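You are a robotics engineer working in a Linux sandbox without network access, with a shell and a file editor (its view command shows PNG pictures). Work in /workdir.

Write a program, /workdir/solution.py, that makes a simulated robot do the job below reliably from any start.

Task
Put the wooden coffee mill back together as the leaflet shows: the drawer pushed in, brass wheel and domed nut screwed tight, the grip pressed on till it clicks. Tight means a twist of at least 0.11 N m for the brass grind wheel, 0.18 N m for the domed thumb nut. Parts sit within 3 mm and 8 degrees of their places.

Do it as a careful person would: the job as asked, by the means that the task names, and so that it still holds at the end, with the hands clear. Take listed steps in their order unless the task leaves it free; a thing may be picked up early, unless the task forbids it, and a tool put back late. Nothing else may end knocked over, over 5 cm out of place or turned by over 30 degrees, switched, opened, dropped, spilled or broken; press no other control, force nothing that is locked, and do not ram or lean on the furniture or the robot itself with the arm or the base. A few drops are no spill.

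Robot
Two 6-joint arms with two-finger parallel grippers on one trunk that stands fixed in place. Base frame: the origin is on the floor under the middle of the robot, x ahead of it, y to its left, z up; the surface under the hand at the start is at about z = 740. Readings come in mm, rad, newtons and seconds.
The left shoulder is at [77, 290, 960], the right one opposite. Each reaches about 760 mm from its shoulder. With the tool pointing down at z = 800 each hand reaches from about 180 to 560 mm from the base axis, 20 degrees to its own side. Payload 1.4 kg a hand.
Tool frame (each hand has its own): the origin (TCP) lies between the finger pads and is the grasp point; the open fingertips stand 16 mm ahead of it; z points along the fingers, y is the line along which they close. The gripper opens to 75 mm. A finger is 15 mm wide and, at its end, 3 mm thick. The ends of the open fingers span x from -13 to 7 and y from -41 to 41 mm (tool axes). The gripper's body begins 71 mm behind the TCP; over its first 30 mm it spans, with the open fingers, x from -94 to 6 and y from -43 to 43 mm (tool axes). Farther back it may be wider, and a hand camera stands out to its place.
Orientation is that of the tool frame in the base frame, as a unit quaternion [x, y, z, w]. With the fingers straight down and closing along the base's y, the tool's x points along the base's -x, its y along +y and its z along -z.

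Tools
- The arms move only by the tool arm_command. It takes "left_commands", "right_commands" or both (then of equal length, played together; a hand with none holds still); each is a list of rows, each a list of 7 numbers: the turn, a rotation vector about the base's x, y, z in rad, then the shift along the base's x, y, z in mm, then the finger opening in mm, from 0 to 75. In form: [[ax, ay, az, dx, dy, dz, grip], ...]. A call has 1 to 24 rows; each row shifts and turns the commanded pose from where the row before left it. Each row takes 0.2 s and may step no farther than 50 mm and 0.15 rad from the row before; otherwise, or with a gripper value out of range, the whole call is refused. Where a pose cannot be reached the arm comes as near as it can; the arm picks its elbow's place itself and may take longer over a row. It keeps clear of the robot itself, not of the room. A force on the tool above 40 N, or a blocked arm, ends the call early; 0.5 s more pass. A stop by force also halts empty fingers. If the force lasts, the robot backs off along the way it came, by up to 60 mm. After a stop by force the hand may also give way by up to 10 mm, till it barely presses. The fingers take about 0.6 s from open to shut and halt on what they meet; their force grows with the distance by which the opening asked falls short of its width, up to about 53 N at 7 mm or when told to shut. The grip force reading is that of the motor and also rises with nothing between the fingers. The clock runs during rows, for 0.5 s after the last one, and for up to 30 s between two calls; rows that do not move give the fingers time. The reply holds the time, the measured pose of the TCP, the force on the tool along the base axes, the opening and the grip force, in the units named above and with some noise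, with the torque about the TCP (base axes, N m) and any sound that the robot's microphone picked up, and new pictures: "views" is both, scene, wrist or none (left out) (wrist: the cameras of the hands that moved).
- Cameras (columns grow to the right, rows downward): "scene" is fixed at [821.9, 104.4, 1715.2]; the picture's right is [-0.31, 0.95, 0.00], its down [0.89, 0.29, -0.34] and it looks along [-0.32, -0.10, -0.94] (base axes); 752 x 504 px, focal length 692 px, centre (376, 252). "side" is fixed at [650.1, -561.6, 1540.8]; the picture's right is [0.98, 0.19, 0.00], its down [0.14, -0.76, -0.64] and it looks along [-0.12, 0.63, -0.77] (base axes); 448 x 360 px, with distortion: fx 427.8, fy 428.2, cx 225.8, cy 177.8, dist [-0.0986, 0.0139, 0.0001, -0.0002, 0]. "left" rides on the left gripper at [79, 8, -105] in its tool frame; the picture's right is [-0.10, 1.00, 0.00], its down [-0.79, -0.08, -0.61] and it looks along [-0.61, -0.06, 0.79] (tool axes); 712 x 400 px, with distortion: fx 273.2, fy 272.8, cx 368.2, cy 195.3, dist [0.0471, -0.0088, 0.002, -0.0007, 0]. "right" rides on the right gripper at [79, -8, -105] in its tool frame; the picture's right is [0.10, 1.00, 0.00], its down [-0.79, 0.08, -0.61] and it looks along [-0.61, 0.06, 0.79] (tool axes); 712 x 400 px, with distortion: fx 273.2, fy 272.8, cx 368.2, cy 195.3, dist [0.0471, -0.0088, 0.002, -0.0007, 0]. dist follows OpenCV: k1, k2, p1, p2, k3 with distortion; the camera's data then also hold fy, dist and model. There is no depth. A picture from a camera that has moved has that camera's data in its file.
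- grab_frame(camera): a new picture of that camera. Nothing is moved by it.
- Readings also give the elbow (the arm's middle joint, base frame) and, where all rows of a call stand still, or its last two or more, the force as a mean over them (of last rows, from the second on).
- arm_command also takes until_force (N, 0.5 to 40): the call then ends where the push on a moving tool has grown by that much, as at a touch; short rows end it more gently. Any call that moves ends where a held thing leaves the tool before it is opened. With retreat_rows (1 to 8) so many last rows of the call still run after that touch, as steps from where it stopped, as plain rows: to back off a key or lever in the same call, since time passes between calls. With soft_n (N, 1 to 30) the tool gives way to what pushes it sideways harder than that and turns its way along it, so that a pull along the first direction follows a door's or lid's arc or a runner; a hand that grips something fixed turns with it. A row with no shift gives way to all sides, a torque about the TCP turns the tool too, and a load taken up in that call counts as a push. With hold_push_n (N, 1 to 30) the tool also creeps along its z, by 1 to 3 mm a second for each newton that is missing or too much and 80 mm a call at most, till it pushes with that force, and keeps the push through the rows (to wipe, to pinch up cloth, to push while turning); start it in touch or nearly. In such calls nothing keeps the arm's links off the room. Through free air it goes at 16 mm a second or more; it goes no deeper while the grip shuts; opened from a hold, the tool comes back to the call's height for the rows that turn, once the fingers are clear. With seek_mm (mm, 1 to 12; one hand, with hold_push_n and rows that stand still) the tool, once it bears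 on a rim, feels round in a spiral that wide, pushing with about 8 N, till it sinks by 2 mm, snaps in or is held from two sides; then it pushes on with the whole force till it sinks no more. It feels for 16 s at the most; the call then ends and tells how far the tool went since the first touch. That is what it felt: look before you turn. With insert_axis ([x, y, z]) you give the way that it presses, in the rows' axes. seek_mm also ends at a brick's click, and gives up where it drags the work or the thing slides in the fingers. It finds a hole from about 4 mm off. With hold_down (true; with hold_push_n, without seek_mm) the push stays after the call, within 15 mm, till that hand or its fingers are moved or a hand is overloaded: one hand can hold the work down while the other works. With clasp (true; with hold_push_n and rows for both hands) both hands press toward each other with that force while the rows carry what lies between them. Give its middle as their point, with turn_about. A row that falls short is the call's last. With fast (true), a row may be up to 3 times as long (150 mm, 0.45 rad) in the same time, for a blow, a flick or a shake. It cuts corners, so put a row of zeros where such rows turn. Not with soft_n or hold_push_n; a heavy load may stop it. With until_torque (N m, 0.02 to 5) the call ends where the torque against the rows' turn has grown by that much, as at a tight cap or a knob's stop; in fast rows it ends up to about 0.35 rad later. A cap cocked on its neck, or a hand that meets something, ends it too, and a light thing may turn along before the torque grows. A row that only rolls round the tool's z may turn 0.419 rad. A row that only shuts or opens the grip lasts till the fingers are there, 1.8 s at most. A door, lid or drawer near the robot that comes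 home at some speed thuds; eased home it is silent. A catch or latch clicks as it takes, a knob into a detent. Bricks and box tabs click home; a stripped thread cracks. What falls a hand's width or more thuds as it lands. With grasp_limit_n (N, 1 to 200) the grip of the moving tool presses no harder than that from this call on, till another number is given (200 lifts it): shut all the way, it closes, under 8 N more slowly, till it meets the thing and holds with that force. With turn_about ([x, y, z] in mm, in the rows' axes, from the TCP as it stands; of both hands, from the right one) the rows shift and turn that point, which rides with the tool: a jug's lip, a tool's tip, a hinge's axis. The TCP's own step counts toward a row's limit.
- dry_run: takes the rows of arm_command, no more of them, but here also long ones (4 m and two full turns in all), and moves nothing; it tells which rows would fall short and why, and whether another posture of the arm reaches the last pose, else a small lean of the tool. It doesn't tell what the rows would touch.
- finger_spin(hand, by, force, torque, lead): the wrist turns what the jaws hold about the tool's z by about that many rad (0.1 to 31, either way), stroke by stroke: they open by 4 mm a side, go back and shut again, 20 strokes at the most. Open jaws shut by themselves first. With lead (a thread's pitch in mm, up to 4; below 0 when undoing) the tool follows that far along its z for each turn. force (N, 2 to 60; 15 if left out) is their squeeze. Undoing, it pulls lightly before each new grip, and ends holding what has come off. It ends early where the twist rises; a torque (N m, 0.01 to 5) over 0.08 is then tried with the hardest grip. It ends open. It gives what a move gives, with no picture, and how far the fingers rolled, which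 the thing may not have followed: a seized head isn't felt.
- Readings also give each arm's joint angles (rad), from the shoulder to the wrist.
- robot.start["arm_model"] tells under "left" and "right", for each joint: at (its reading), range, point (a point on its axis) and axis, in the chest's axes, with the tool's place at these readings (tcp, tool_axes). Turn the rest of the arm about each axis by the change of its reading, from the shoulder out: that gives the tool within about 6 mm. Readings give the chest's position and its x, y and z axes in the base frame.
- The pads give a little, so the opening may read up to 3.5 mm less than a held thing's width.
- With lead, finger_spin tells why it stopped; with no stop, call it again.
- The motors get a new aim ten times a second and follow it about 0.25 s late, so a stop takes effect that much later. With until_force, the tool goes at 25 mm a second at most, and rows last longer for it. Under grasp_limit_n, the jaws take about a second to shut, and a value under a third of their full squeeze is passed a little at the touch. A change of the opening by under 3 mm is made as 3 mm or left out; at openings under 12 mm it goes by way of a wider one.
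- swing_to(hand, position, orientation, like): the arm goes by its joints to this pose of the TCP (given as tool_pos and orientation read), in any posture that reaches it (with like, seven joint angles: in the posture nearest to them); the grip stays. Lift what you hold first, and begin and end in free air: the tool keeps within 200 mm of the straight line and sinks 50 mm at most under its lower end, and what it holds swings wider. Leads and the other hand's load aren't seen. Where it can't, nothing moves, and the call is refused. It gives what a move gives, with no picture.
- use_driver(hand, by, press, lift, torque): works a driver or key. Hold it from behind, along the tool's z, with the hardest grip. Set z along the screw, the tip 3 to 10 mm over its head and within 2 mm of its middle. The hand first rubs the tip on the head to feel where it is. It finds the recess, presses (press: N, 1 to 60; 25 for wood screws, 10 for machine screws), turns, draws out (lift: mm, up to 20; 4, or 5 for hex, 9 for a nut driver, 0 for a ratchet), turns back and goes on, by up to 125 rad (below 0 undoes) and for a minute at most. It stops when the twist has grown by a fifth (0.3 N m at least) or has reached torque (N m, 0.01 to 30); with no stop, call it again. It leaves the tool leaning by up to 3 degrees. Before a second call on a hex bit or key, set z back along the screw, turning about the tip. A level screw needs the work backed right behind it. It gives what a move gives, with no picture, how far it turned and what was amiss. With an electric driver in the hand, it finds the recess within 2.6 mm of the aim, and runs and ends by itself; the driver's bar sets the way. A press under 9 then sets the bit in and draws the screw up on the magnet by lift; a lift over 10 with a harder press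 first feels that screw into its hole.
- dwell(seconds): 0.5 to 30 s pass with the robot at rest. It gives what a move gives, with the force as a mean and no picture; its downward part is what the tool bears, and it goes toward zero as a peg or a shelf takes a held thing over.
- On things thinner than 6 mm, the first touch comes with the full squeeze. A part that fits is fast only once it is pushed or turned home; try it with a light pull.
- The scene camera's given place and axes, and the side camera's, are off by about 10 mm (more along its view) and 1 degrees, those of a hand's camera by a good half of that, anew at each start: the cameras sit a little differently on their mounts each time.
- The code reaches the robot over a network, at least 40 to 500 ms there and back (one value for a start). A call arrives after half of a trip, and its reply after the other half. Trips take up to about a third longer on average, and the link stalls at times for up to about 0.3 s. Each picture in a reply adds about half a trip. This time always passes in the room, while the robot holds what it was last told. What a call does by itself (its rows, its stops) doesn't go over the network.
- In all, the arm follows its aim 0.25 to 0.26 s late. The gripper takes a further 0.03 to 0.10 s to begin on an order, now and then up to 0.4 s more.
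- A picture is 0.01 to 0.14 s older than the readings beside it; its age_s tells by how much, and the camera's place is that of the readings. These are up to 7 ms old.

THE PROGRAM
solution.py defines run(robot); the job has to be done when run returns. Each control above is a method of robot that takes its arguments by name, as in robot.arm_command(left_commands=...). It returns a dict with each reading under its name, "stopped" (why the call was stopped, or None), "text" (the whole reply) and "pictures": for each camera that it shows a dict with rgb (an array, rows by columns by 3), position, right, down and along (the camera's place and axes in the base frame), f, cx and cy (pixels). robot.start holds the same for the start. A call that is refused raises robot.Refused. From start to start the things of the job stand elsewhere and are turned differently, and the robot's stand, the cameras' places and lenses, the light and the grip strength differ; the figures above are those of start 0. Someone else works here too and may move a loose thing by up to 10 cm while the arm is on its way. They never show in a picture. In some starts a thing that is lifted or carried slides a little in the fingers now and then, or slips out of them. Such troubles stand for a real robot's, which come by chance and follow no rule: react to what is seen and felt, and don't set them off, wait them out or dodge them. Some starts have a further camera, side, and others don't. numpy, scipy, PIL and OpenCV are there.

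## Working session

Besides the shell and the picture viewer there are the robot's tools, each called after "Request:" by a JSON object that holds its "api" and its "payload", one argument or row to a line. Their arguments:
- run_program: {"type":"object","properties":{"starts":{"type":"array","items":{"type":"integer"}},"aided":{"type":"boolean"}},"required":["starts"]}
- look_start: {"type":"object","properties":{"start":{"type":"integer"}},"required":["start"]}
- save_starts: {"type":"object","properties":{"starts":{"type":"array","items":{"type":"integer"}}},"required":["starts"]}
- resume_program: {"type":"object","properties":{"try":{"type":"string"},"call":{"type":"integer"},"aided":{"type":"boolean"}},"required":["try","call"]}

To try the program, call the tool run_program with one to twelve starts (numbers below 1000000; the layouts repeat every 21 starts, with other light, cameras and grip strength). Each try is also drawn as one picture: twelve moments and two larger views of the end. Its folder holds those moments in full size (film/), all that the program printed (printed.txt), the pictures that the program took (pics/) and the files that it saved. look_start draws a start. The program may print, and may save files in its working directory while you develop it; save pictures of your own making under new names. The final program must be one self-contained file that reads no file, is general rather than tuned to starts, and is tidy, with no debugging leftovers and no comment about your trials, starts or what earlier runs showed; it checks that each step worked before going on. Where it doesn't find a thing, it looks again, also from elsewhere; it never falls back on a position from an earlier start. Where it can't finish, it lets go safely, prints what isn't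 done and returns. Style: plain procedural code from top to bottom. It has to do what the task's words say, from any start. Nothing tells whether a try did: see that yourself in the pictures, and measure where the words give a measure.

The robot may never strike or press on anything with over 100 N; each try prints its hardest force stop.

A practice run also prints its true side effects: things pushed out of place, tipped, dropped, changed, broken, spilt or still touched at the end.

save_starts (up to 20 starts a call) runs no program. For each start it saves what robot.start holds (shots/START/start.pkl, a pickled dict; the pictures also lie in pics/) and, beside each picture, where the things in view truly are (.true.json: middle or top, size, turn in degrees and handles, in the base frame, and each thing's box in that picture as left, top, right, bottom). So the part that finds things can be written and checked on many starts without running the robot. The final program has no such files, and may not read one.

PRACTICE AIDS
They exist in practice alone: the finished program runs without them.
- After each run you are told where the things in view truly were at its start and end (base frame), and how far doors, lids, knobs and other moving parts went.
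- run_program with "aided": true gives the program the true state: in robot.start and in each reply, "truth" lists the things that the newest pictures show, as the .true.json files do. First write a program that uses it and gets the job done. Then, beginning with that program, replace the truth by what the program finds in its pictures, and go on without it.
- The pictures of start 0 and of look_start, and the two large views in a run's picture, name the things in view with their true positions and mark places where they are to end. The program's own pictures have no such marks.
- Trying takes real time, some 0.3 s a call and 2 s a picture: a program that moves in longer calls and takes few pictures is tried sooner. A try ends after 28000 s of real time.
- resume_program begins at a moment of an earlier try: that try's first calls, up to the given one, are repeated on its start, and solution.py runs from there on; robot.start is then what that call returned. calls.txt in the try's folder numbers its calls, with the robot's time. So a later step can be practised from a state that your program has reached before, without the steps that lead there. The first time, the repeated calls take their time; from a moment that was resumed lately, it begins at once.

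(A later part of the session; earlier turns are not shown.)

Request:
{"api": "run_program", "payload": {
  "starts": [0,3,6,7,8,10,12,13],
  "aided": true
}}

```text
start 0: the program ran to its end; ended at 1560 s after 623 calls; force stops 0; side effects: none; picture: runs/042_start0/film.png
truly, at the start (base frame, mm): table mill box middle [503.0, -16.0, 835.0], turned 102.0 degrees; cone burr middle [523.0, -135.0, 753.0], turned 94.0 degrees; ring burr middle [442.0, -133.0, 750.0], turned 84.0 degrees; white sleeve middle [674.0, -105.0, 751.0], turned 97.0 degrees; green hopper middle [447.0, -230.0, 764.0], turned 93.0 degrees; red lock ring middle [395.0, 284.0, 744.0], turned 73.0 degrees; black crank middle [516.0, 160.0, 751.0], turned 61.0 degrees; grounds tray middle [744.0, -86.0, 759.0], turned -12.0 degrees; brass grind wheel middle [427.0, 97.0, 746.0], turned 78.0 degrees; domed thumb nut middle [619.0, -1.0, 751.0], turned 74.0 degrees; wooden crank grip middle [489.0, 257.0, 759.0], turned 98.0 degrees; leaflet middle [271.0, 70.0, 873.0], turned 78.0 degrees; blue clock rim middle [490.0, -415.0, 749.0], turned 90.0 degrees; leaflet middle [261.0, -620.0, 873.0], turned 90.0 degrees; red clock hand middle [634.0, -393.0, 746.0], turned 160.0 degrees
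truly, at the end (base frame, mm): table mill box middle [486.0, -18.0, 835.0], turned 101.0 degrees; cone burr middle [486.0, -18.0, 838.0], turned 105.0 degrees; ring burr middle [486.0, -18.0, 835.0], turned 106.0 degrees; white sleeve middle [486.0, -18.0, 862.0], turned 115.0 degrees; green hopper middle [487.0, -18.0, 855.0], turned 102.0 degrees; red lock ring middle [486.0, -19.0, 897.0], turned 117.0 degrees; black crank middle [477.0, 19.0, 912.0], turned 103.0 degrees; grounds tray middle [507.0, -14.0, 773.0], turned 100.0 degrees; brass grind wheel middle [486.0, -18.0, 887.0], turned 163.0 degrees; domed thumb nut middle [486.0, -18.0, 928.0], turned 75.0 degrees; wooden crank grip middle [468.0, 58.0, 927.0], turned 89.0 degrees; blue clock rim middle [490.0, -415.0, 749.0], turned 90.0 degrees; leaflet middle [261.0, -620.0, 873.0], turned 90.0 degrees; red clock hand middle [634.0, -393.0, 746.0], turned 160.0 degrees; tide clock case middle [515.0, -620.0, 760.0], turned 90.0 degrees; clock cell middle [644.0, -485.0, 755.0], turned 90.0 degrees
DONE 623

start 3: the program ran to its end; ended at 491 s after 237 calls; force stops 0; side effects: none; picture: runs/042_start3/film.png
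truly, at the start (base frame, mm): table mill box middle [500.0, -14.0, 835.0], turned 84.0 degrees; cone burr middle [608.0, -64.0, 753.0], turned 64.0 degrees; ring burr middle [473.0, -151.0, 750.0], turned 81.0 degrees; white sleeve middle [514.0, -216.0, 751.0], turned 65.0 degrees; green hopper middle [440.0, -246.0, 764.0], turned 99.0 degrees; red lock ring middle [519.0, 233.0, 744.0], turned 82.0 degrees; black crank middle [564.0, 133.0, 751.0], turned 102.0 degrees; grounds tray middle [743.0, -79.0, 759.0], turned 8.0 degrees; brass grind wheel middle [404.0, 91.0, 746.0], turned 96.0 degrees; domed thumb nut middle [624.0, 44.0, 751.0], turned 70.0 degrees; wooden crank grip middle [502.0, 105.0, 759.0], turned 50.0 degrees; leaflet middle [261.0, -620.0, 873.0], turned 90.0 degrees; blue clock rim middle [490.0, -415.0, 749.0], turned 90.0 degrees; tide clock case middle [515.0, -620.0, 760.0], turned 90.0 degrees; deck board middle [380.0, 730.0, 747.0], turned 180.0 degrees
truly, at the end (base frame, mm): table mill box middle [502.0, -15.0, 835.0], turned 83.0 degrees; cone burr middle [502.0, -15.0, 838.0], turned 21.0 degrees; ring burr middle [502.0, -16.0, 835.0], turned 69.0 degrees; white sleeve middle [514.0, -216.0, 751.0], turned 65.0 degrees; green hopper middle [440.0, -246.0, 764.0], turned 99.0 degrees; red lock ring middle [519.0, 233.0, 744.0], turned 82.0 degrees; black crank middle [564.0, 133.0, 751.0], turned 102.0 degrees; grounds tray middle [525.0, -19.0, 773.0], turned 82.0 degrees; brass grind wheel middle [404.0, 91.0, 746.0], turned 96.0 degrees; domed thumb nut middle [624.0, 44.0, 751.0], turned 70.0 degrees; wooden crank grip middle [502.0, 105.0, 759.0], turned 50.0 degrees; blue clock rim middle [490.0, -415.0, 749.0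], turned 90.0 degrees; leaflet middle [261.0, -620.0, 873.0], turned 90.0 degrees; red clock hand middle [633.0, -393.0, 746.0], turned 160.0 degrees; tide clock case middle [515.0, -620.0, 760.0], turned 90.0 degrees; clock cell middle [644.0, -485.0, 755.0], turned 90.0 degrees
Trying again, as the ring burr has not gone down to its place.
Trying again, as the ring burr has not gone down to its place.
Trying again, as the ring burr has not gone down to its place.
FAILED in ring_burr 237  run
    attempt(f,*a); checkpoint(name)
    ~~~~~~~^^^^^^
  File "solution.py", line 1874, in attempt
    return step(*args)
  File "solution.py", line 1852, in fit_part
    raise Trouble(f"the {name} has not gone down to its place")
<run_path>.Trouble: the ring burr has not gone down to its place

start 6: the program ran to its end; ended at 1433 s after 614 calls; force stops 0; side effects: none; picture: runs/042_start6/film.png
truly, at the start (base frame, mm): table mill box middle [461.0, -7.0, 835.0], turned 98.0 degrees; cone burr middle [646.0, -55.0, 753.0], turned 68.0 degrees; ring burr middle [422.0, -164.0, 750.0], turned 85.0 degrees; white sleeve middle [519.0, -127.0, 751.0], turned 76.0 degrees; green hopper middle [454.0, -255.0, 764.0], turned 80.0 degrees; red lock ring middle [439.0, 230.0, 744.0], turned 94.0 degrees; black crank middle [550.0, 142.0, 751.0], turned 56.0 degrees; grounds tray middle [647.0, -232.0, 759.0], turned 39.0 degrees; brass grind wheel middle [453.0, 137.0, 746.0], turned 73.0 degrees; domed thumb nut middle [603.0, 62.0, 751.0], turned 64.0 degrees; wooden crank grip middle [627.0, 218.0, 759.0], turned 115.0 degrees; leaflet middle [261.0, -620.0, 873.0], turned 90.0 degrees; leaflet middle [275.0, -13.0, 873.0], turned 89.0 degrees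; blue clock rim middle [490.0, -415.0, 749.0], turned 90.0 degrees; tide clock case middle [515.0, -620.0, 760.0], turned 90.0 degrees
truly, at the end (base frame, mm): table mill box middle [462.0, -11.0, 835.0], turned 96.0 degrees; cone burr middle [462.0, -11.0, 838.0], turned 65.0 degrees; ring burr middle [462.0, -11.0, 835.0], turned 87.0 degrees; white sleeve middle [462.0, -10.0, 862.0], turned 96.0 degrees; green hopper middle [462.0, -10.0, 855.0], turned 97.0 degrees; red lock ring middle [461.0, -11.0, 897.0], turned 64.0 degrees; black crank middle [456.0, 27.0, 912.0], turned 98.0 degrees; grounds tray middle [482.0, -9.0, 773.0], turned 96.0 degrees; brass grind wheel middle [462.0, -11.0, 887.0], turned 103.0 degrees; domed thumb nut middle [462.0, -11.0, 928.0], turned 54.0 degrees; wooden crank grip middle [450.0, 67.0, 927.0], turned 96.0 degrees; blue clock rim middle [490.0, -415.0, 749.0], turned 90.0 degrees; leaflet middle [261.0, -620.0, 873.0], turned 90.0 degrees; red clock hand middle [634.0, -393.0, 746.0], turned 160.0 degrees; tide clock case middle [515.0, -620.0, 760.0], turned 90.0 degrees; clock cell middle [644.0, -485.0, 755.0], turned 90.0 degrees
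DONE 614

start 7: the program ran to its end; ended at 247 s after 125 calls; force stops 0; side effects: none; picture: runs/042_start7/film.png
truly, at the start (base frame, mm): table mill box middle [471.0, -4.0, 835.0], turned 103.0 degrees; cone burr middle [550.0, -126.0, 753.0], turned 72.0 degrees; ring burr middle [470.0, -129.0, 750.0], turned 121.0 degrees; white sleeve middle [584.0, -198.0, 751.0], turned 61.0 degrees; green hopper middle [434.0, -252.0, 764.0], turned 94.0 degrees; red lock ring middle [405.0, 160.0, 744.0], turned 79.0 degrees; black crank middle [510.0, 205.0, 751.0], turned 122.0 degrees; grounds tray middle [688.0, -62.0, 759.0], turned 10.0 degrees; brass grind wheel middle [410.0, 109.0, 746.0], turned 76.0 degrees; domed thumb nut middle [622.0, 51.0, 751.0], turned 111.0 degrees; wooden crank grip middle [517.0, 122.0, 759.0], turned 70.0 degrees; leaflet middle [261.0, -620.0, 873.0], turned 90.0 degrees; leaflet middle [269.0, 3.0, 873.0], turned 91.0 degrees; blue clock rim middle [490.0, -415.0, 749.0], turned 90.0 degrees; tide clock case middle [515.0, -620.0, 760.0], turned 90.0 degrees; clock cell middle [644.0, -485.0, 755.0], turned 90.0 degrees
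truly, at the end (base frame, mm): table mill box middle [470.0, -3.0, 835.0], turned 74.0 degrees; cone burr middle [550.0, -126.0, 753.0], turned 72.0 degrees; ring burr middle [470.0, -129.0, 750.0], turned 121.0 degrees; white sleeve middle [584.0, -198.0, 751.0], turned 61.0 degrees; green hopper middle [434.0, -252.0, 764.0], turned 94.0 degrees; red lock ring middle [405.0, 160.0, 744.0], turned 79.0 degrees; black crank middle [510.0, 205.0, 751.0], turned 122.0 degrees; grounds tray middle [542.0, -23.0, 772.0], turned 74.0 degrees; brass grind wheel middle [410.0, 109.0, 746.0], turned 76.0 degrees; domed thumb nut middle [622.0, 51.0, 751.0], turned 111.0 degrees; wooden crank grip middle [517.0, 122.0, 759.0], turned 70.0 degrees; blue clock rim middle [490.0, -415.0, 749.0], turned 90.0 degrees; leaflet middle [261.0, -620.0, 873.0], turned 90.0 degrees; red clock hand middle [634.0, -393.0, 746.0], turned 160.0 degrees; tide clock case middle [515.0, -620.0, 760.0], turned 90.0 degrees; clock cell middle [644.0, -485.0, 755.0], turned 90.0 degrees
Trying again, as there is no room to push the drawer home.
Trying again, as there is no room to push the drawer home.
Trying again, as there is no room to push the drawer home.
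FAILED in drawer 125 ine 1824, in fit_drawer
    push_drawer_home()
    ~~~~~~~~~~~~~~~~^^
  File "solution.py", line 1971, in g
    r=f(*a,**k)
  File "solution.py", line 1461, in push_drawer_home
    raise Trouble("there is no room to push the drawer home")
<run_path>.Trouble: there is no room to push the drawer home

start 8: the program ran to its end; ended at 1634 s after 663 calls; force stops 0; side effects: none; picture: runs/042_start8/film.png
truly, at the start (base frame, mm): table mill box middle [500.0, -17.0, 835.0], turned 100.0 degrees; cone burr middle [529.0, -148.0, 753.0], turned 98.0 degrees; ring burr middle [430.0, -129.0, 750.0], turned 88.0 degrees; white sleeve middle [559.0, -245.0, 751.0], turned 108.0 degrees; green hopper middle [461.0, -235.0, 764.0], turned 81.0 degrees; red lock ring middle [492.0, 211.0, 744.0], turned 86.0 degrees; black crank middle [546.0, 149.0, 751.0], turned 74.0 degrees; grounds tray middle [694.0, -115.0, 759.0], turned -14.0 degrees; brass grind wheel middle [423.0, 137.0, 746.0], turned 83.0 degrees; domed thumb nut middle [655.0, 151.0, 751.0], turned 104.0 degrees; wooden crank grip middle [612.0, 253.0, 759.0], turned 116.0 degrees; leaflet middle [261.0, -620.0, 873.0], turned 90.0 degrees; blue clock rim middle [490.0, -415.0, 749.0], turned 90.0 degrees; deck board middle [380.0, 730.0, 747.0], turned 180.0 degrees; tide clock case middle [515.0, -620.0, 760.0], turned 90.0 degrees; clock cell middle [644.0, -485.0, 755.0], turned 90.0 degrees
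truly, at the end (base frame, mm): table mill box middle [501.0, -15.0, 835.0], turned 101.0 degrees; cone burr middle [502.0, -14.0, 838.0], turned 110.0 degrees; ring burr middle [501.0, -14.0, 835.0], turned 66.0 degrees; white sleeve middle [501.0, -14.0, 862.0], turned 125.0 degrees; green hopper middle [502.0, -14.0, 855.0], turned 101.0 degrees; red lock ring middle [501.0, -15.0, 897.0], turned 61.0 degrees; black crank middle [493.0, 22.0, 912.0], turned 101.0 degrees; grounds tray middle [522.0, -11.0, 773.0], turned 100.0 degrees; brass grind wheel middle [501.0, -15.0, 887.0], turned 126.0 degrees; domed thumb nut middle [501.0, -15.0, 928.0], turned 62.0 degrees; wooden crank grip middle [485.0, 62.0, 927.0], turned 93.0 degrees; blue clock rim middle [490.0, -415.0, 749.0], turned 90.0 degrees; leaflet middle [261.0, -620.0, 873.0], turned 90.0 degrees; tide clock case middle [515.0, -620.0, 760.0], turned 90.0 degrees; red clock hand middle [633.0, -393.0, 746.0], turned 160.0 degrees; clock cell middle [644.0, -485.0, 755.0], turned 90.0 degrees
Trying again, as the drawer is not where it was.
DONE 663

start 10: the program ran to its end; ended at 1662 s after 660 calls; force stops 0; side effects: none; picture: runs/042_start10/film.png
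truly, at the start (base frame, mm): table mill box middle [529.0, -2.0, 835.0], turned 101.0 degrees; cone burr middle [493.0, -127.0, 753.0], turned 94.0 degrees; ring burr middle [435.0, -148.0, 750.0], turned 78.0 degrees; white sleeve middle [557.0, -231.0, 751.0], turned 117.0 degrees; green hopper middle [444.0, -238.0, 764.0], turned 93.0 degrees; red lock ring middle [449.0, 195.0, 744.0], turned 72.0 degrees; black crank middle [531.0, 158.0, 751.0], turned 63.0 degrees; grounds tray middle [714.0, -161.0, 759.0], turned -15.0 degrees; brass grind wheel middle [426.0, 119.0, 746.0], turned 105.0 degrees; domed thumb nut middle [642.0, 97.0, 751.0], turned 60.0 degrees; wooden crank grip middle [513.0, 285.0, 759.0], turned 72.0 degrees; leaflet middle [286.0, -4.0, 873.0], turned 90.0 degrees; blue clock rim middle [490.0, -415.0, 749.0], turned 90.0 degrees
truly, at the end (base frame, mm): table mill box middle [528.0, -3.0, 835.0], turned 101.0 degrees; cone burr middle [527.0, -2.0, 838.0], turned 90.0 degrees; ring burr middle [527.0, -3.0, 835.0], turned 113.0 degrees; white sleeve middle [528.0, -2.0, 862.0], turned 121.0 degrees; green hopper middle [527.0, -3.0, 855.0], turned 103.0 degrees; red lock ring middle [527.0, -3.0, 897.0], turned 35.0 degrees; black crank middle [519.0, 34.0, 912.0], turned 102.0 degrees; grounds tray middle [548.0, 1.0, 773.0], turned 101.0 degrees; brass grind wheel middle [528.0, -3.0, 887.0], turned 162.0 degrees; domed thumb nut middle [528.0, -3.0, 928.0], turned 56.0 degrees; wooden crank grip middle [510.0, 73.0, 928.0], turned 27.0 degrees; blue clock rim middle [490.0, -415.0, 749.0], turned 90.0 degrees; leaflet middle [261.0, -620.0, 873.0], turned 90.0 degrees; red clock hand middle [633.0, -393.0, 746.0], turned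 160.0 degrees; clock cell middle [644.0, -485.0, 755.0], turned 90.0 degrees; tide clock case middle [515.0, -620.0, 760.0], turned 90.0 degrees
   [596] STOP stopped in row 17 (left hand): the held thing left the tool; the commanded pose is now the measured one
Trying again, as the grip slipped out of the fingers.
DONE 660

start 12: the program ran to its end; ended at 411 s after 222 calls; force stops 0; side effects: none; picture: runs/042_start12/film.png
truly, at the start (base frame, mm): table mill box middle [444.0, -13.0, 835.0], turned 94.0 degrees; cone burr middle [567.0, -98.0, 753.0], turned 100.0 degrees; ring burr middle [464.0, -122.0, 750.0], turned 87.0 degrees; white sleeve middle [417.0, -152.0, 751.0], turned 98.0 degrees; green hopper middle [468.0, -238.0, 764.0], turned 101.0 degrees; red lock ring middle [464.0, 184.0, 744.0], turned 97.0 degrees; black crank middle [559.0, 114.0, 751.0], turned 100.0 degrees; grounds tray middle [704.0, -155.0, 759.0], turned -34.0 degrees; brass grind wheel middle [414.0, 123.0, 746.0], turned 63.0 degrees; domed thumb nut middle [680.0, 53.0, 751.0], turned 99.0 degrees; wooden crank grip middle [579.0, 238.0, 759.0], turned 88.0 degrees; leaflet middle [261.0, -620.0, 873.0], turned 90.0 degrees; blue clock rim middle [490.0, -415.0, 749.0], turned 90.0 degrees; deck board middle [380.0, 730.0, 747.0], turned 180.0 degrees; tide clock case middle [515.0, -620.0, 760.0], turned 90.0 degrees; clock cell middle [644.0, -485.0, 755.0], turned 90.0 degrees
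truly, at the end (base frame, mm): table mill box middle [444.0, -11.0, 835.0], turned 79.0 degrees; cone burr middle [444.0, -11.0, 838.0], turned 107.0 degrees; ring burr middle [444.0, -11.0, 835.0], turned 76.0 degrees; white sleeve middle [417.0, -152.0, 751.0], turned 98.0 degrees; green hopper middle [468.0, -238.0, 764.0], turned 101.0 degrees; red lock ring middle [464.0, 184.0, 744.0], turned 97.0 degrees; black crank middle [559.0, 114.0, 751.0], turned 100.0 degrees; grounds tray middle [464.0, -16.0, 773.0], turned 79.0 degrees; brass grind wheel middle [414.0, 123.0, 746.0], turned 63.0 degrees; domed thumb nut middle [680.0, 53.0, 751.0], turned 99.0 degrees; wooden crank grip middle [579.0, 238.0, 759.0], turned 88.0 degrees; blue clock rim middle [490.0, -415.0, 749.0], turned 90.0 degrees; leaflet middle [261.0, -620.0, 873.0], turned 90.0 degrees; red clock hand middle [633.0, -393.0, 746.0], turned 160.0 degrees; tide clock case middle [515.0, -620.0, 760.0], turned 90.0 degrees; clock cell middle [644.0, -485.0, 755.0], turned 90.0 degrees
Trying again, as the ring burr has not gone down to its place.
Trying again, as the ring burr has not gone down to its place.
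Trying again, as the ring burr has not gone down to its place.
FAILED in ring_burr 222  run
    attempt(f,*a); checkpoint(name)
    ~~~~~~~^^^^^^
  File "solution.py", line 1874, in attempt
    return step(*args)
  File "solution.py", line 1852, in fit_part
    raise Trouble(f"the {name} has not gone down to its place")
<run_path>.Trouble: the ring burr has not gone down to its place

start 13: the program ran to its end; ended at 1776 s after 633 calls; force stops 0; side effects: none; picture: runs/042_start13/film.png
truly, at the start (base frame, mm): table mill box middle [451.0, 3.0, 835.0], turned 79.0 degrees; cone burr middle [550.0, -119.0, 753.0], turned 114.0 degrees; ring burr middle [462.0, -121.0, 750.0], turned 72.0 degrees; white sleeve middle [508.0, -208.0, 751.0], turned 72.0 degrees; green hopper middle [418.0, -241.0, 764.0], turned 86.0 degrees; red lock ring middle [482.0, 211.0, 744.0], turned 112.0 degrees; black crank middle [527.0, 186.0, 751.0], turned 90.0 degrees; grounds tray middle [751.0, -80.0, 759.0], turned 13.0 degrees; brass grind wheel middle [400.0, 143.0, 746.0], turned 83.0 degrees; domed thumb nut middle [633.0, 20.0, 751.0], turned 63.0 degrees; wooden crank grip middle [723.0, 72.0, 759.0], turned 104.0 degrees; leaflet middle [261.0, -620.0, 873.0], turned 90.0 degrees; blue clock rim middle [490.0, -415.0, 749.0], turned 90.0 degrees; tide clock case middle [515.0, -620.0, 760.0], turned 90.0 degrees; deck board middle [380.0, 730.0, 747.0], turned 180.0 degrees; clock cell middle [644.0, -485.0, 755.0], turned 90.0 degrees
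truly, at the end (base frame, mm): table mill box middle [451.0, 4.0, 835.0], turned 78.0 degrees; cone burr middle [451.0, 4.0, 838.0], turned 149.0 degrees; ring burr middle [451.0, 4.0, 835.0], turned 70.0 degrees; white sleeve middle [451.0, 4.0, 862.0], turned 108.0 degrees; green hopper middle [451.0, 4.0, 855.0], turned 78.0 degrees; red lock ring middle [451.0, 3.0, 897.0], turned 88.0 degrees; black crank middle [457.0, 41.0, 912.0], turned 80.0 degrees; grounds tray middle [471.0, -1.0, 773.0], turned 78.0 degrees; brass grind wheel middle [451.0, 4.0, 887.0], turned 123.0 degrees; domed thumb nut middle [451.0, 4.0, 928.0], turned 92.0 degrees; wooden crank grip middle [464.0, 80.0, 928.0], turned 103.0 degrees; blue clock rim middle [490.0, -415.0, 749.0], turned 90.0 degrees; leaflet middle [261.0, -620.0, 873.0], turned 90.0 degrees; tide clock case middle [515.0, -620.0, 760.0], turned 90.0 degrees; red clock hand middle [633.0, -393.0, 746.0], turned 160.0 degrees; clock cell middle [644.0, -485.0, 755.0], turned 90.0 degrees
Trying again, as there is no room to push the drawer home.
DONE 633
```

```bash
cd /workdir/dev; ls; wc -l p/*.py; cat mk.sh; cat lg.py; ls /workdir
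```

```text
cal4.pkl
core.py
e10.py
e11.py
e12.py
e13.py
e14.py
e15.py
e16.py
e17.py
e18.py
e19.py
e20.py
e21.py
e22.py
e5.py
e6.py
e7.py
e8.py
e9.py
ed.py
fake.py
geo5.py
h.py
kin0.py
lay.py
lay2.py
lay3.py
lay4.py
lg.py
maps.py
mk.sh
o0.txt
o1.txt
old
p
plot.py
t10.py
t11.py
t12.py
t13.py
t14.py
t15.py
t16.py
t17.py
t18.py
t19.py
t2.py
t20.py
t21.py
t22.py
t23.py
t24.py
t25.py
t26.py
t27.py
t28.py
t29.py
t30.py
t31.py
t32.py
t4.py
t5.py
t6.py
t7.py
t8.py
t9.py
tile.py
tmp_watch.py
   44 p/0_head.py
  156 p/1_kin.py
  123 p/2_mesh.py
  238 p/3_vision.py
  126 p/4_calib.py
  225 p/5_motion.py
  136 p/6_survey.py
  247 p/7_handle.py
  385 p/8_act.py
  122 p/9_find.py
   94 p/A_job.py
 1896 total
#!/bin/bash
cd /workdir/dev; cat "$@" > ../solution.py; python3 -m py_compile ../solution.py && echo built
import sys,re,glob
# lg.py run start from to [f]  (f: with fit lines)
d=glob.glob('/workdir/runs/%03d_start%s'%(int(sys.argv[1]),sys.argv[2]))[0]; a,b=int(sys.argv[3]),int(sys.argv[4]); mode=sys.argv[5] if len(sys.argv)>5 else ''
if 't' in mode:
    for l in open(d+'/trace.txt'):
        if a<=int(l.split()[0])<=b: print(re.sub(r' +',' ',l.rstrip())[:190])
else:
  for l in open(d+'/log.txt'):
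    m=re.match(r'\[(\d+)\]',l)
    if m and a<=int(m[1])<=b and ('f' in mode or ' fit ' not in l) and 'withdraw None' not in l and not ('twist False' in l): print(re.sub(r' +',' ',l.rstrip()).replace('mill box','mill')[:210])
__pycache__
dev
pics
runs
shots
solution.py
start0
v
```

```bash
cd /workdir/dev; cat p/A_job.py
```

```text
# ---------------------------------------------------------------- the job

def require(name):
    if name not in WORLD:
        raise Trouble(f"the {name} is not found")


def bring_mill_to(goal):
    if not mill_is_at(goal):
        shift_mill(goal)


def fit_drawer():
    """Makes room before the slot, puts the drawer in and pushes it home."""
    require(DRAWER)
    if DRAWER not in MOUNTED:
        goal, needed, in_the_way = plan_drawer()
        for name in in_the_way:
            move_aside(name, needed)
        bring_mill_to(goal)
        insert_drawer()
    push_drawer_home()


def bring_mill_back(first):
    bring_mill_to(plan_rest(first))


def fit_part(name):
    """Sets a part on the mill, and screws or presses it home if it is of that kind."""
    require(name)
    if name == GRIP and PIN not in MOUNTED:
        WORLD[PIN] = WORLD[CRANK] @ upright(THROW)
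        MOUNTED.append(PIN)
    if name not in MOUNTED:
        ease, hand, tool, turn = grasp_for_seat(name)
        if ease < 0:
            raise Trouble(f"no hand can take the {name}")
        take(hand, name, tool)
        turn += CRANK_LEAD * (name == CRANK)
        set_on(hand, name, turn)
        if name in TWIST:
            start_thread(hand)
        leave_on(hand, name, turn)
    if name in TWIST:
        screw_down(name)
    if name == GRIP:
        press_grip()
    if height_of(name) > HOME[name] + 2.5:
        raise Trouble(f"the {name} has not gone down to its place")


def withdraw():
    """Puts back or lets go of whatever is held, and parks both arms."""
    for hand in sorted(SIDE, key=lambda hand: bool(ARM[hand]["load"])):
        if ARM[hand]["load"]:
            name = ARM[hand]["load"][0]
            if np.linalg.norm(WORLD[name][:2, 3] - seat_pose(name, 0)[:2, 3]) < 20:
                glide(hand, shifted(tool_now(hand), max(tip_for(name) + 20 - height_of(name), 1) * UP), 6)
            put_down(hand, ARM[hand]["origin"])
        elif ARM[hand]["opening"] == 0:
            let_go(hand, 35)
        park(hand)


def attempt(step, *args):
    """Does a step of the job, and tries it again from a fresh look if it goes wrong."""
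    for left in range(3, -1, -1):
        try:
            withdraw()
            review()
            return step(*args)
        except Trouble as trouble:
            if not left:
                raise
            print(f"Trying again, as {trouble}.")


def run(robot):
    begin(robot)
    to_do = list(PARTS)
    try:
        survey()
        first = WORLD[MILL]
        for name in PARTS:
            if name == DRAWER:
                attempt(fit_drawer)
                attempt(bring_mill_back, first)
            else:
                attempt(fit_part, name)
            to_do.remove(name)
    except (Trouble, robot.Refused) as trouble:
        print(f"Stopped, as {trouble}. Not done: {', '.join(to_do)}.")
    withdraw()
```

```bash
cd /workdir/dev; cat p/0_head.py p/1_kin.py p/2_mesh.py
```

```text
"""Puts the wooden coffee mill together with two arms."""
import cv2
import numpy as np
from scipy import linalg, ndimage, sparse
from scipy.sparse.csgraph import connected_components
from scipy.spatial.distance import cdist
from scipy.spatial.transform import Rotation

# Lengths are in mm, angles in rad, forces in N.
UP = np.array([0.0, 0.0, 1.0])
DEGREE = np.pi / 180
TABLE = 740.0
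SIDE = {"left": 1.0, "right": -1.0}
OTHER = {"left": "right", "right": "left"}

ARM_ROOT = np.array([60.0, 300.0, 960.0])
UPPER_ARM, FOREARM, TOOL_AHEAD, TOOL_ASIDE = 264.0, np.hypot(245, 60), 166.3, 44.0
JOINT_LOW = np.array([-1.2, -1.5, 0.48, -1.45, -1.45, -1.98])
JOINT_HIGH = np.array([1.2, 2.0, 3.0, 1.45, 1.45, 1.98])
STIFFNESS = np.array([80.0, 80.0, 80.0, 10.0, 10.0, 10.0])  # N m per rad
ROW_GRAIN = np.repeat([10.0, 1e4], 3)
FRICTION = np.array([0.15, 0.25, 0.3, 0.22, 0.25, 0.22]) * DEGREE

# What an arm's readings leave out: where each kind of error lies in the vector, its usual value and its spread.
OFFSET, SAG, PLAY, MOUNT, BASE = (slice(k, k + 6) for k in range(0, 30, 6))
USUAL_ERRORS = np.r_[np.zeros(6), np.array([0, 0.045, 0.035, 0.32, 0.37, 0]) * DEGREE,
                     -0.37, -0.04, -0.04, -0.03, -0.12, -0.14, np.zeros(6), 0, 0, 0, 0, -0.9 * DEGREE, 0]
ERROR_SPREAD = np.r_[np.array([1, 1, 1, 4, 2.5, 3]) * DEGREE, np.array([1e-3, 0.012, 0.02, 0.06, 0.1, 1e-3]) * DEGREE,
                     0.1, 0.03, 0.03, 0.03, 0.03, 0.05, 7, 4, 7, np.full(3, 0.4 * DEGREE),
                     12, 4, 6, np.array([0.2, 0.2, 0.01]) * DEGREE]
EDGE_NOISE = 0.7
POSE_SLACK = np.r_[0.35, 0.6, 0.35, np.full(3, 0.07 * DEGREE)]
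SCENE_SLACK = np.r_[15, 15, 25, np.full(3, 1.2 * DEGREE)]

ARM = {}       # per hand: calibration, last command and what it holds
WORLD = {}     # per thing: its pose in the room
MOUNTED = []   # the things that ride on the mill
LINK = {}      # the robot and its newest readings


class Trouble(Exception):
    """A step of the job that could not be done."""


# ---------------------------------------------------------------- poses

def pose_of(turn=np.eye(3), shift=(0, 0, 0)):
    """A 4 x 4 pose, or a stack of them."""
    turn, shift = np.asarray(turn, float), np.asarray(shift, float)
    pose = np.zeros(np.broadcast_shapes(turn.shape[:-2], shift.shape[:-1]) + (4, 4))
    pose[..., :3, :3], pose[..., :3, 3], pose[..., 3, 3] = turn, shift, 1
    return pose


def spin(vector):
    return Rotation.from_rotvec(np.reshape(vector, (-1, 3))).as_matrix().reshape(np.shape(vector) + (3,))


def upright(point, yaw=0.0):
    return pose_of(spin(np.multiply.outer(yaw, UP)), point)


def apply(pose, points):
    return np.asarray(points, float) @ pose[:3, :3].T + pose[:3, 3]


def shifted(pose, shift):
    return pose_of(pose[..., :3, :3], pose[..., :3, 3] + shift)


def nudged(pose, step):
    """The pose shifted by step[:3] and turned about its own origin by step[3:], both in room axes."""
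    return pose_of(spin(step[..., 3:]) @ pose[..., :3, :3], pose[..., :3, 3] + step[..., :3])


def step_between(start, end):
    turn = Rotation.from_matrix(end[..., :3, :3] @ np.swapaxes(start[..., :3, :3], -1, -2))
    return np.concatenate([end[..., :3, 3] - start[..., :3, 3], turn.as_rotvec()], -1)


def swung(pose, point, angle):
    """The pose turned about the vertical through a point."""
    return upright(point, angle) @ shifted(pose, -np.asarray(point, float))


def yaw_of(pose):
    return np.arctan2(pose[..., 1, 0] - pose[..., 0, 1], pose[..., 0, 0] + pose[..., 1, 1])


def lean_of(pose):
    return np.arccos(np.clip(pose[..., 2, 2], -1, 1))


def wrapped(angle, period=2 * np.pi):
    return (angle + period / 2) % period - period / 2


def level(angle):
    """The horizontal unit vector of a heading."""
    return np.stack([np.cos(angle), np.sin(angle), np.zeros_like(angle)], -1)


def tool_pose(point, heading, pitch):
    """Jaws level, fingers leaning from straight down by the pitch toward the heading."""
    heading, pitch = np.broadcast_arrays(np.asarray(heading, float), np.asarray(pitch, float))
    sine, cosine = np.sin(pitch)[..., None], np.cos(pitch)[..., None]
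    ahead = level(heading)
    return pose_of(np.stack([-cosine * ahead - sine * UP, level(heading + np.pi / 2), sine * ahead - cosine * UP], -1), point)


# ---------------------------------------------------------------- the arms

def chain(hand, joints):
    """Tool pose and link points for joints (azimuth, shoulder, elbow, wrist pitch, wrist swing, roll)."""
    azimuth, shoulder, elbow, wrist, swing, roll = np.moveaxis(np.asarray(joints, float)[..., None], -2, 0)
    out, across = level(azimuth[..., 0]), level(azimuth[..., 0] + np.pi / 2)

    def way(angle):
        return np.sin(angle) * out + np.cos(angle) * UP

    root = ARM_ROOT * [1, SIDE[hand], 1] + 20 * out
    knee = root + UPPER_ARM * way(shoulder)
    bend = knee + 60 * way(shoulder + elbow - np.pi / 2)
    cuff = bend + 245 * way(shoulder + elbow)
    palm = cuff + 74 * way(shoulder + elbow + wrist)
    under = way(shoulder + elbow + wrist + np.pi / 2)
    z = np.cos(swing) * way(shoulder + elbow + wrist) + np.sin(swing) * across
    x = np.cos(roll) * under + np.sin(roll) * np.cross(z, under)
    tool = pose_of(np.stack([x, np.cross(z, x), z], -1), palm + TOOL_AHEAD * z + TOOL_ASIDE * x)
    return tool, (root, knee, bend, cuff, palm, under)


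def unchain(hand, tool):
    """The joints that give a tool pose; out of reach, the elbow comes out straight."""
    x, z = tool[..., :3, 0], tool[..., :3, 2]
    palm = tool[..., :3, 3] - TOOL_AHEAD * z - TOOL_ASIDE * x - ARM_ROOT * [1, SIDE[hand], 1]
    azimuth = np.arctan2(palm[..., 1], palm[..., 0])
    out = level(azimuth)
    swing = np.arcsin(np.clip((z * level(azimuth + np.pi / 2)).sum(-1), -1, 1))
    pitch = np.arctan2((z * out).sum(-1), -z[..., 2])
    reach, rise = (palm * out).sum(-1) - 20 - 74 * np.sin(pitch), palm[..., 2] + 74 * np.cos(pitch)
    fold = np.arccos(np.clip((reach ** 2 + rise ** 2 - UPPER_ARM ** 2 - FOREARM ** 2) / (2 * UPPER_ARM * FOREARM), -1, 1))
    shoulder = np.arctan2(reach, rise) - np.arctan2(FOREARM * np.sin(fold), UPPER_ARM + FOREARM * np.cos(fold))
    elbow = fold + np.arctan2(60, 245)
    under = -np.cos(pitch)[..., None] * out - np.sin(pitch)[..., None] * UP
    roll = np.arctan2((x * np.cross(z, under)).sum(-1), (x * under).sum(-1))
    return np.stack([azimuth, shoulder, elbow, np.pi - pitch - shoulder - elbow, swing, roll], -1)


def gravity_load(hand, joints):
    """The torque of the arm's own weight on each joint, in N m."""
    tool, (root, knee, bend, cuff, palm, _) = chain(hand, joints[..., None, :] + 1e-4 * np.eye(7, 6))
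    energy = 9.81e-3 * (0.735 * (root + knee) + 0.49 * (bend + cuff) + 0.235 * (cuff + palm)
                        + 1.1 * palm + 73.5 * tool[..., :3, 2])[..., 2]
    return (energy[..., 6:] - energy[..., :6]) / 1e-4


def joint_error(errors, load, lag):
    """How far the links stand from the motors' readings: offset, sag under their weight, and play."""
    return errors[..., OFFSET] + errors[..., SAG] * load + errors[..., PLAY] * np.clip(lag, -0.008, 0.008)


def base_of(hand, errors):
    root = ARM_ROOT * [1, SIDE[hand], 1]
    return nudged(upright(root), errors[..., BASE]) @ upright(-root)


def mount_of(hand, errors):
    return nudged(ARM[hand]["mount"], errors[..., MOUNT])


def true_tool(hand, joints, lag):
    """Where the fingers truly are when the motors read these joints and trail their aim by lag."""
    arm = ARM[hand]
    return arm["base"] @ chain(hand, joints + joint_error(arm["errors"], gravity_load(hand, joints), lag))[0] @ arm["fingers"]


def link_joints(hand, tool):
    """The angles of the links that put the fingers at a true pose."""
    return unchain(hand, np.linalg.inv(ARM[hand]["base"]) @ tool @ np.linalg.inv(ARM[hand]["fingers"]))


def motor_joints(hand, links):
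    return links - joint_error(ARM[hand]["errors"], gravity_load(hand, links), 0.0)


def range_left(hand, links):
    """How far the joints are from the ends of their range; a stretched arm is unsteady and bends its wrist less far."""
    motors = motor_joints(hand, links)
    return np.min([(motors - JOINT_LOW).min(-1), (JOINT_HIGH - motors).min(-1), 0.4 * (motors[..., 2] - 0.6),
                   1.05 + 0.42 * motors[..., 2] - motors[..., 3]], axis=0)


def jacobian(hand, joints):
    """For each joint, the tool's shift (m) and turn per rad."""
    tools = chain(hand, joints[..., None, :] + 1e-5 * np.eye(7, 6))[0]
    return step_between(tools[..., 6:, :, :].repeat(6, -3).reshape(-1, 4, 4), tools[..., :6, :, :].reshape(-1, 4, 4)).reshape(
        joints.shape + (6,)) * np.repeat([1e2, 1e5], 3)


# ---------------------------------------------------------------- shapes

def tube(rings):
    """Corners and quadrilateral faces of a solid given as a row of closed rings."""
    count, sides = rings.shape[:2]
    faces = [[i * sides + k, i * sides + (k + 1) % sides, (i + 1) * sides + (k + 1) % sides, (i + 1) * sides + k]
             for i in range(count - 1) for k in range(sides)]
    return rings.reshape(-1, 3), np.array(faces)


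def lathe(profile, pose=np.eye(4), sides=32):
    """A turned solid from (radius, height) pairs, running from the foot outward and up."""
    circle = level(np.arange(sides) * 2 * np.pi / sides)
    return tube(np.array([apply(pose, radius * circle + height * UP) for radius, height in profile]))


def loft(levels):
    """A solid from rectangles (x from, x to, y from, y to, height), running as for lathe."""
    return tube(np.array([[[x1, y1, z], [x0, y1, z], [x0, y0, z], [x1, y0, z]] for x0, x1, y0, y1, z in levels], float))


def slab(profile, x=0.0, y=0.0):
    """A closed solid from (half width, half depth, height) triples around (x, y)."""
    profile = [(0, 0, profile[0][2]), *profile, (0, 0, profile[-1][2])]
    return loft([(x - a, x + a, y - b, y + b, z) for a, b, z in profile])


def model(*solids, spacing=1.5, counts=None):
    """Triangles of some solids, and points along their edges with the normals of the two faces there."""
    triangles, edges = [], []
    for corners, faces in solids:
        quad = corners[faces]
        normal = np.cross(quad[:, 2] - quad[:, 0], quad[:, 3] - quad[:, 1])
        normal /= np.linalg.norm(normal, axis=1, keepdims=True) + 1e-12
        triangles += [quad[:, [0, 1, 2]], quad[:, [0, 2, 3]]]
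        owner = {(face[k], face[(k + 1) % 4]): i for i, face in enumerate(faces.tolist()) for k in range(4)}
        edges += [[corners[a], corners[b], normal[i], normal[owner[b, a]]]
                  for (a, b), i in owner.items() if a < b and (b, a) in owner]
    edges, triangles = np.array(edges), np.concatenate(triangles)
    bend, length = (edges[:, 2] * edges[:, 3]).sum(1), np.linalg.norm(edges[:, 1] - edges[:, 0], axis=1)
    if counts is None:
        counts = np.where((bend < 0.9999) & (length > 0.2), np.ceil(length / spacing), 0).astype(int)
    share = np.concatenate([(np.arange(count) + 0.5) / max(count, 1) for count in counts])[:, None]
    edges, bend, length = (np.repeat(values, counts, axis=0) for values in (edges, bend, length))
    area = np.linalg.norm(np.cross(triangles[:, 1] - triangles[:, 0], triangles[:, 2] - triangles[:, 0]), axis=1)
    return {"points": edges[:, 0] + share * (edges[:, 1] - edges[:, 0]), "along": (edges[:, 1] - edges[:, 0]) / length[:, None],
            "normals": edges[:, 2:], "sharp": bend < 0.75, "triangles": triangles[area > 1e-6], "counts": counts}


def ring(bore, radius, low, high, pose=np.eye(4)):
    return lathe([(bore, low), (radius, low), (radius, high), (bore, high), (bore, low)], pose)


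def finger(side):
    """A finger in the tool's axes, with its pad on the middle plane."""
    levels = [(0, 0, 0, -66), (-60, 7.4, 23, -66), (-60, 7.4, 23, -54), (-44, 6.7, 17.3, -38), (-33.7, 6.1, 11.4, -23),
              (-26, 5.7, 6.4, -8), (-9.6, 5.8, 2.7, 14.6), (-8, 4.4, 1, 15.5), (0, 0, 0.5, 15.5)]
    return loft([(back, front, *sorted((0.5 * side, thick * side)), z) for back, front, thick, z in levels])


def box(x, y, low, high, at=(0, 0), rounding=0.0):
    """A solid to keep clear of: its pose, its half sizes and the radius of its upright edges."""
    return upright([*at, (low + high) / 2]), np.array([x, y, (high - low) / 2]), rounding


def post(radius, low, high, at=(0, 0)):
    return box(radius, radius, low, high, at, radius)


MILL, DRAWER, CONE, BURR, SLEEVE, HOPPER = "mill box", "drawer", "cone burr", "ring burr", "sleeve", "hopper"
WHEEL, LOCK, CRANK, NUT, GRIP, LEAFLET = "brass wheel", "lock ring", "crank", "domed nut", "grip", "leaflet"
SPINDLE, PIN, SPOKES = "spindle", "crank pin", "hopper spokes"
PARTS = [DRAWER, CONE, BURR, SLEEVE, HOPPER, WHEEL, LOCK, CRANK, NUT, GRIP]  # in the leaflet's order
ROUND = [CONE, BURR, SLEEVE, WHEEL, LOCK, NUT, GRIP, SPINDLE, PIN]
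THROW = np.array([77.5, 0.0, 0.0])
PIN_PROFILE = [(0, 0), (9.1, 0), (9.1, 7.4), (2.8, 7.4), (2.8, 20.5), (1.8, 22), (0, 22)]
SPOKE_SOLIDS = [slab([(15, 3.8, 44), (15, 3.8, 48.8)], x) for x in (-24, 24)]

# Each thing's origin is at the middle of its foot; the crank's is under its hub, the drawer's behind its front.
SHAPES = {
    MILL: model(slab([(62.3, 62.3, 2.5), (64, 64, 4.2), (64, 64, 12.6), (62, 62, 14.6)]), slab([(52, 52, 14.6), (52, 52, 79)]),
                slab([(56.6, 56.6, 79), (57.6, 57.6, 80), (57.6, 57.6, 84), (56.6, 56.6, 85)]), ring(26.6, 28.5, 85, 90),
                lathe([(0, 85), (4.7, 85), (4.7, 152.6), (3.7, 153.6), (0, 153.6)], sides=24),
                slab([(29, 0.05, 14.6), (29, 0.05, 53.2)], y=-52.05), slab([(25.5, 0.05, 57.7), (25.5, 0.05, 74.3)], y=-52.3)),
    SPINDLE: model(lathe([(0, 153.6), (2.6, 153.6), (2.6, 189), (1.6, 190), (0, 190)], sides=24), spacing=1),
    DRAWER: model(loft([(0, 0, 0, 0, 0), (-26, 26, 0, 76.5, 0), (-26, 26, 0, 76.5, 32.6), (-22.3, 22.3, 0, 72.8, 32.6),
                        (-22.3, 22.3, 0, 72.8, 3), (0, 0, 0, 0, 3)]), slab([(27.5, 3.65, 0), (27.5, 3.65, 37.9)], y=-3.65),
                  lathe([(0, 0), (4.5, 0), (4.5, 11), (9.8, 11), (9.8, 22), (0, 22)], pose_of(spin([np.pi / 2, 0, 0]), [0, -7.3, 20.5]))),
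    CONE: model(lathe([(5.1, 0), (15.1, 0), (15.1, 3.8), (10.9, 14.4), (8.9, 14.4), (8.9, 26), (5.1, 26), (5.1, 0)])),
    BURR: model(lathe([(16.4, 0), (22, 0), (22, 18.5), (20.7, 19.8), (16.4, 19.8), (16.4, 0)])),
    SLEEVE: model(ring(5.15, 8, 0, 22)),
    HOPPER: model(lathe([(23, 0), (26, 0), (26, 17), (42, 33), (42, 48.8), (39, 48.8), (39, 34), (23, 18), (23, 0)], sides=48),
                  ring(5.4, 10, 41, 48.8), *SPOKE_SOLIDS),
    SPOKES: model(*SPOKE_SOLIDS),
    WHEEL: model(ring(5, 15.5, 0, 12.4)),
    LOCK: model(ring(3.2, 11.9, 0, 8.2)),
    CRANK: model(ring(3, 11, 0, 16), slab([(30, 6.6, 0), (30, 6.6, 7.5)], 39), lathe(PIN_PROFILE, upright(THROW))),
    PIN: model(lathe(PIN_PROFILE), spacing=1),
    NUT: model(lathe([(0, 0), (12.8, 0), (12.8, 13.5), (12, 13.5), (9.3, 18.7), (6.2, 20.8), (0, 21.5)])),
    GRIP: model(lathe([(0, 0), (11, 0), (11, 20.6), (14.4, 22.3), (14.6, 28.3), (13.9, 31.5), (7.1, 37), (0, 37.2)])),
    LEAFLET: model(loft([(0, 0, -93, -93, 2), (-210, 210, -96, -90, 2), (-210, 210, 55, 61, 264), (0, 0, 58, 58, 264)]), spacing=4),
}
FINGERS = {side: model(finger(side)) for side in (1, -1)}

SOLIDS = {
    MILL: [box(64, 64, 0, 15), box(52, 52, 15, 79), box(58, 58, 79, 85), post(28.5, 85, 90), post(4.8, 85, 154)],
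    SPINDLE: [post(2.8, 154, 190)], PIN: [],
    DRAWER: [box(28, 3.7, 0, 38, (0, -3.7)), box(10, 11, 10, 31, (0, -18)), box(26, 38, 0, 3, (0, 38)), box(26, 2, 0, 33, (0, 74.5)),
             box(2, 38, 0, 33, (-24, 38)), box(2, 38, 0, 33, (24, 38))],
    CONE: [post(15, 0, 8), post(13, 8, 15), post(9, 15, 26)], BURR: [post(22, 0, 20)], SLEEVE: [post(8, 0, 22)],
    HOPPER: [post(26, 0, 20), post(42, 25, 49)], WHEEL: [post(16, 0, 12)], LOCK: [post(12, 0, 8)],
    CRANK: [post(11, 0, 16), box(39, 7, 0, 8, (39, 0)), post(9.5, 0, 8, THROW[:2]), post(3, 8, 22, THROW[:2])],
    NUT: [post(13, 0, 21.5)], GRIP: [post(11, 0, 21), post(14.5, 21, 37)],
    LEAFLET: [(pose_of(spin([-30 * DEGREE, 0, 0]), [0, -17.5, 133]), np.array([210, 3, 152]), 0.0), box(210, 96, 0, 6), box(30, 50, 0, 170, (0, 48))],
}
# Places that are not this job's: the robot's own trunk and the neighbouring work places with their leaflets.
KEEP_OUT = [box(150, 230, 0, 900), box(190, 300, TABLE, TABLE + 22, (570, -625)), box(190, 200, TABLE, TABLE + 45, (570, -715)),
            box(400, 200, TABLE, TABLE + 270, (500, 830)),
            *((upright([261, -620, TABLE], np.pi / 2) @ pose, half + 4, 0.0) for pose, half, _ in SOLIDS[LEAFLET])]
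WEIGHT = {DRAWER: 0.9, CONE: 0.5, BURR: 0.9, HOPPER: 1.3, WHEEL: 0.6, CRANK: 0.5, NUT: 0.5}
EXTENT = {name: np.linalg.norm(shape["points"], axis=1).max() for name, shape in SHAPES.items()}
```

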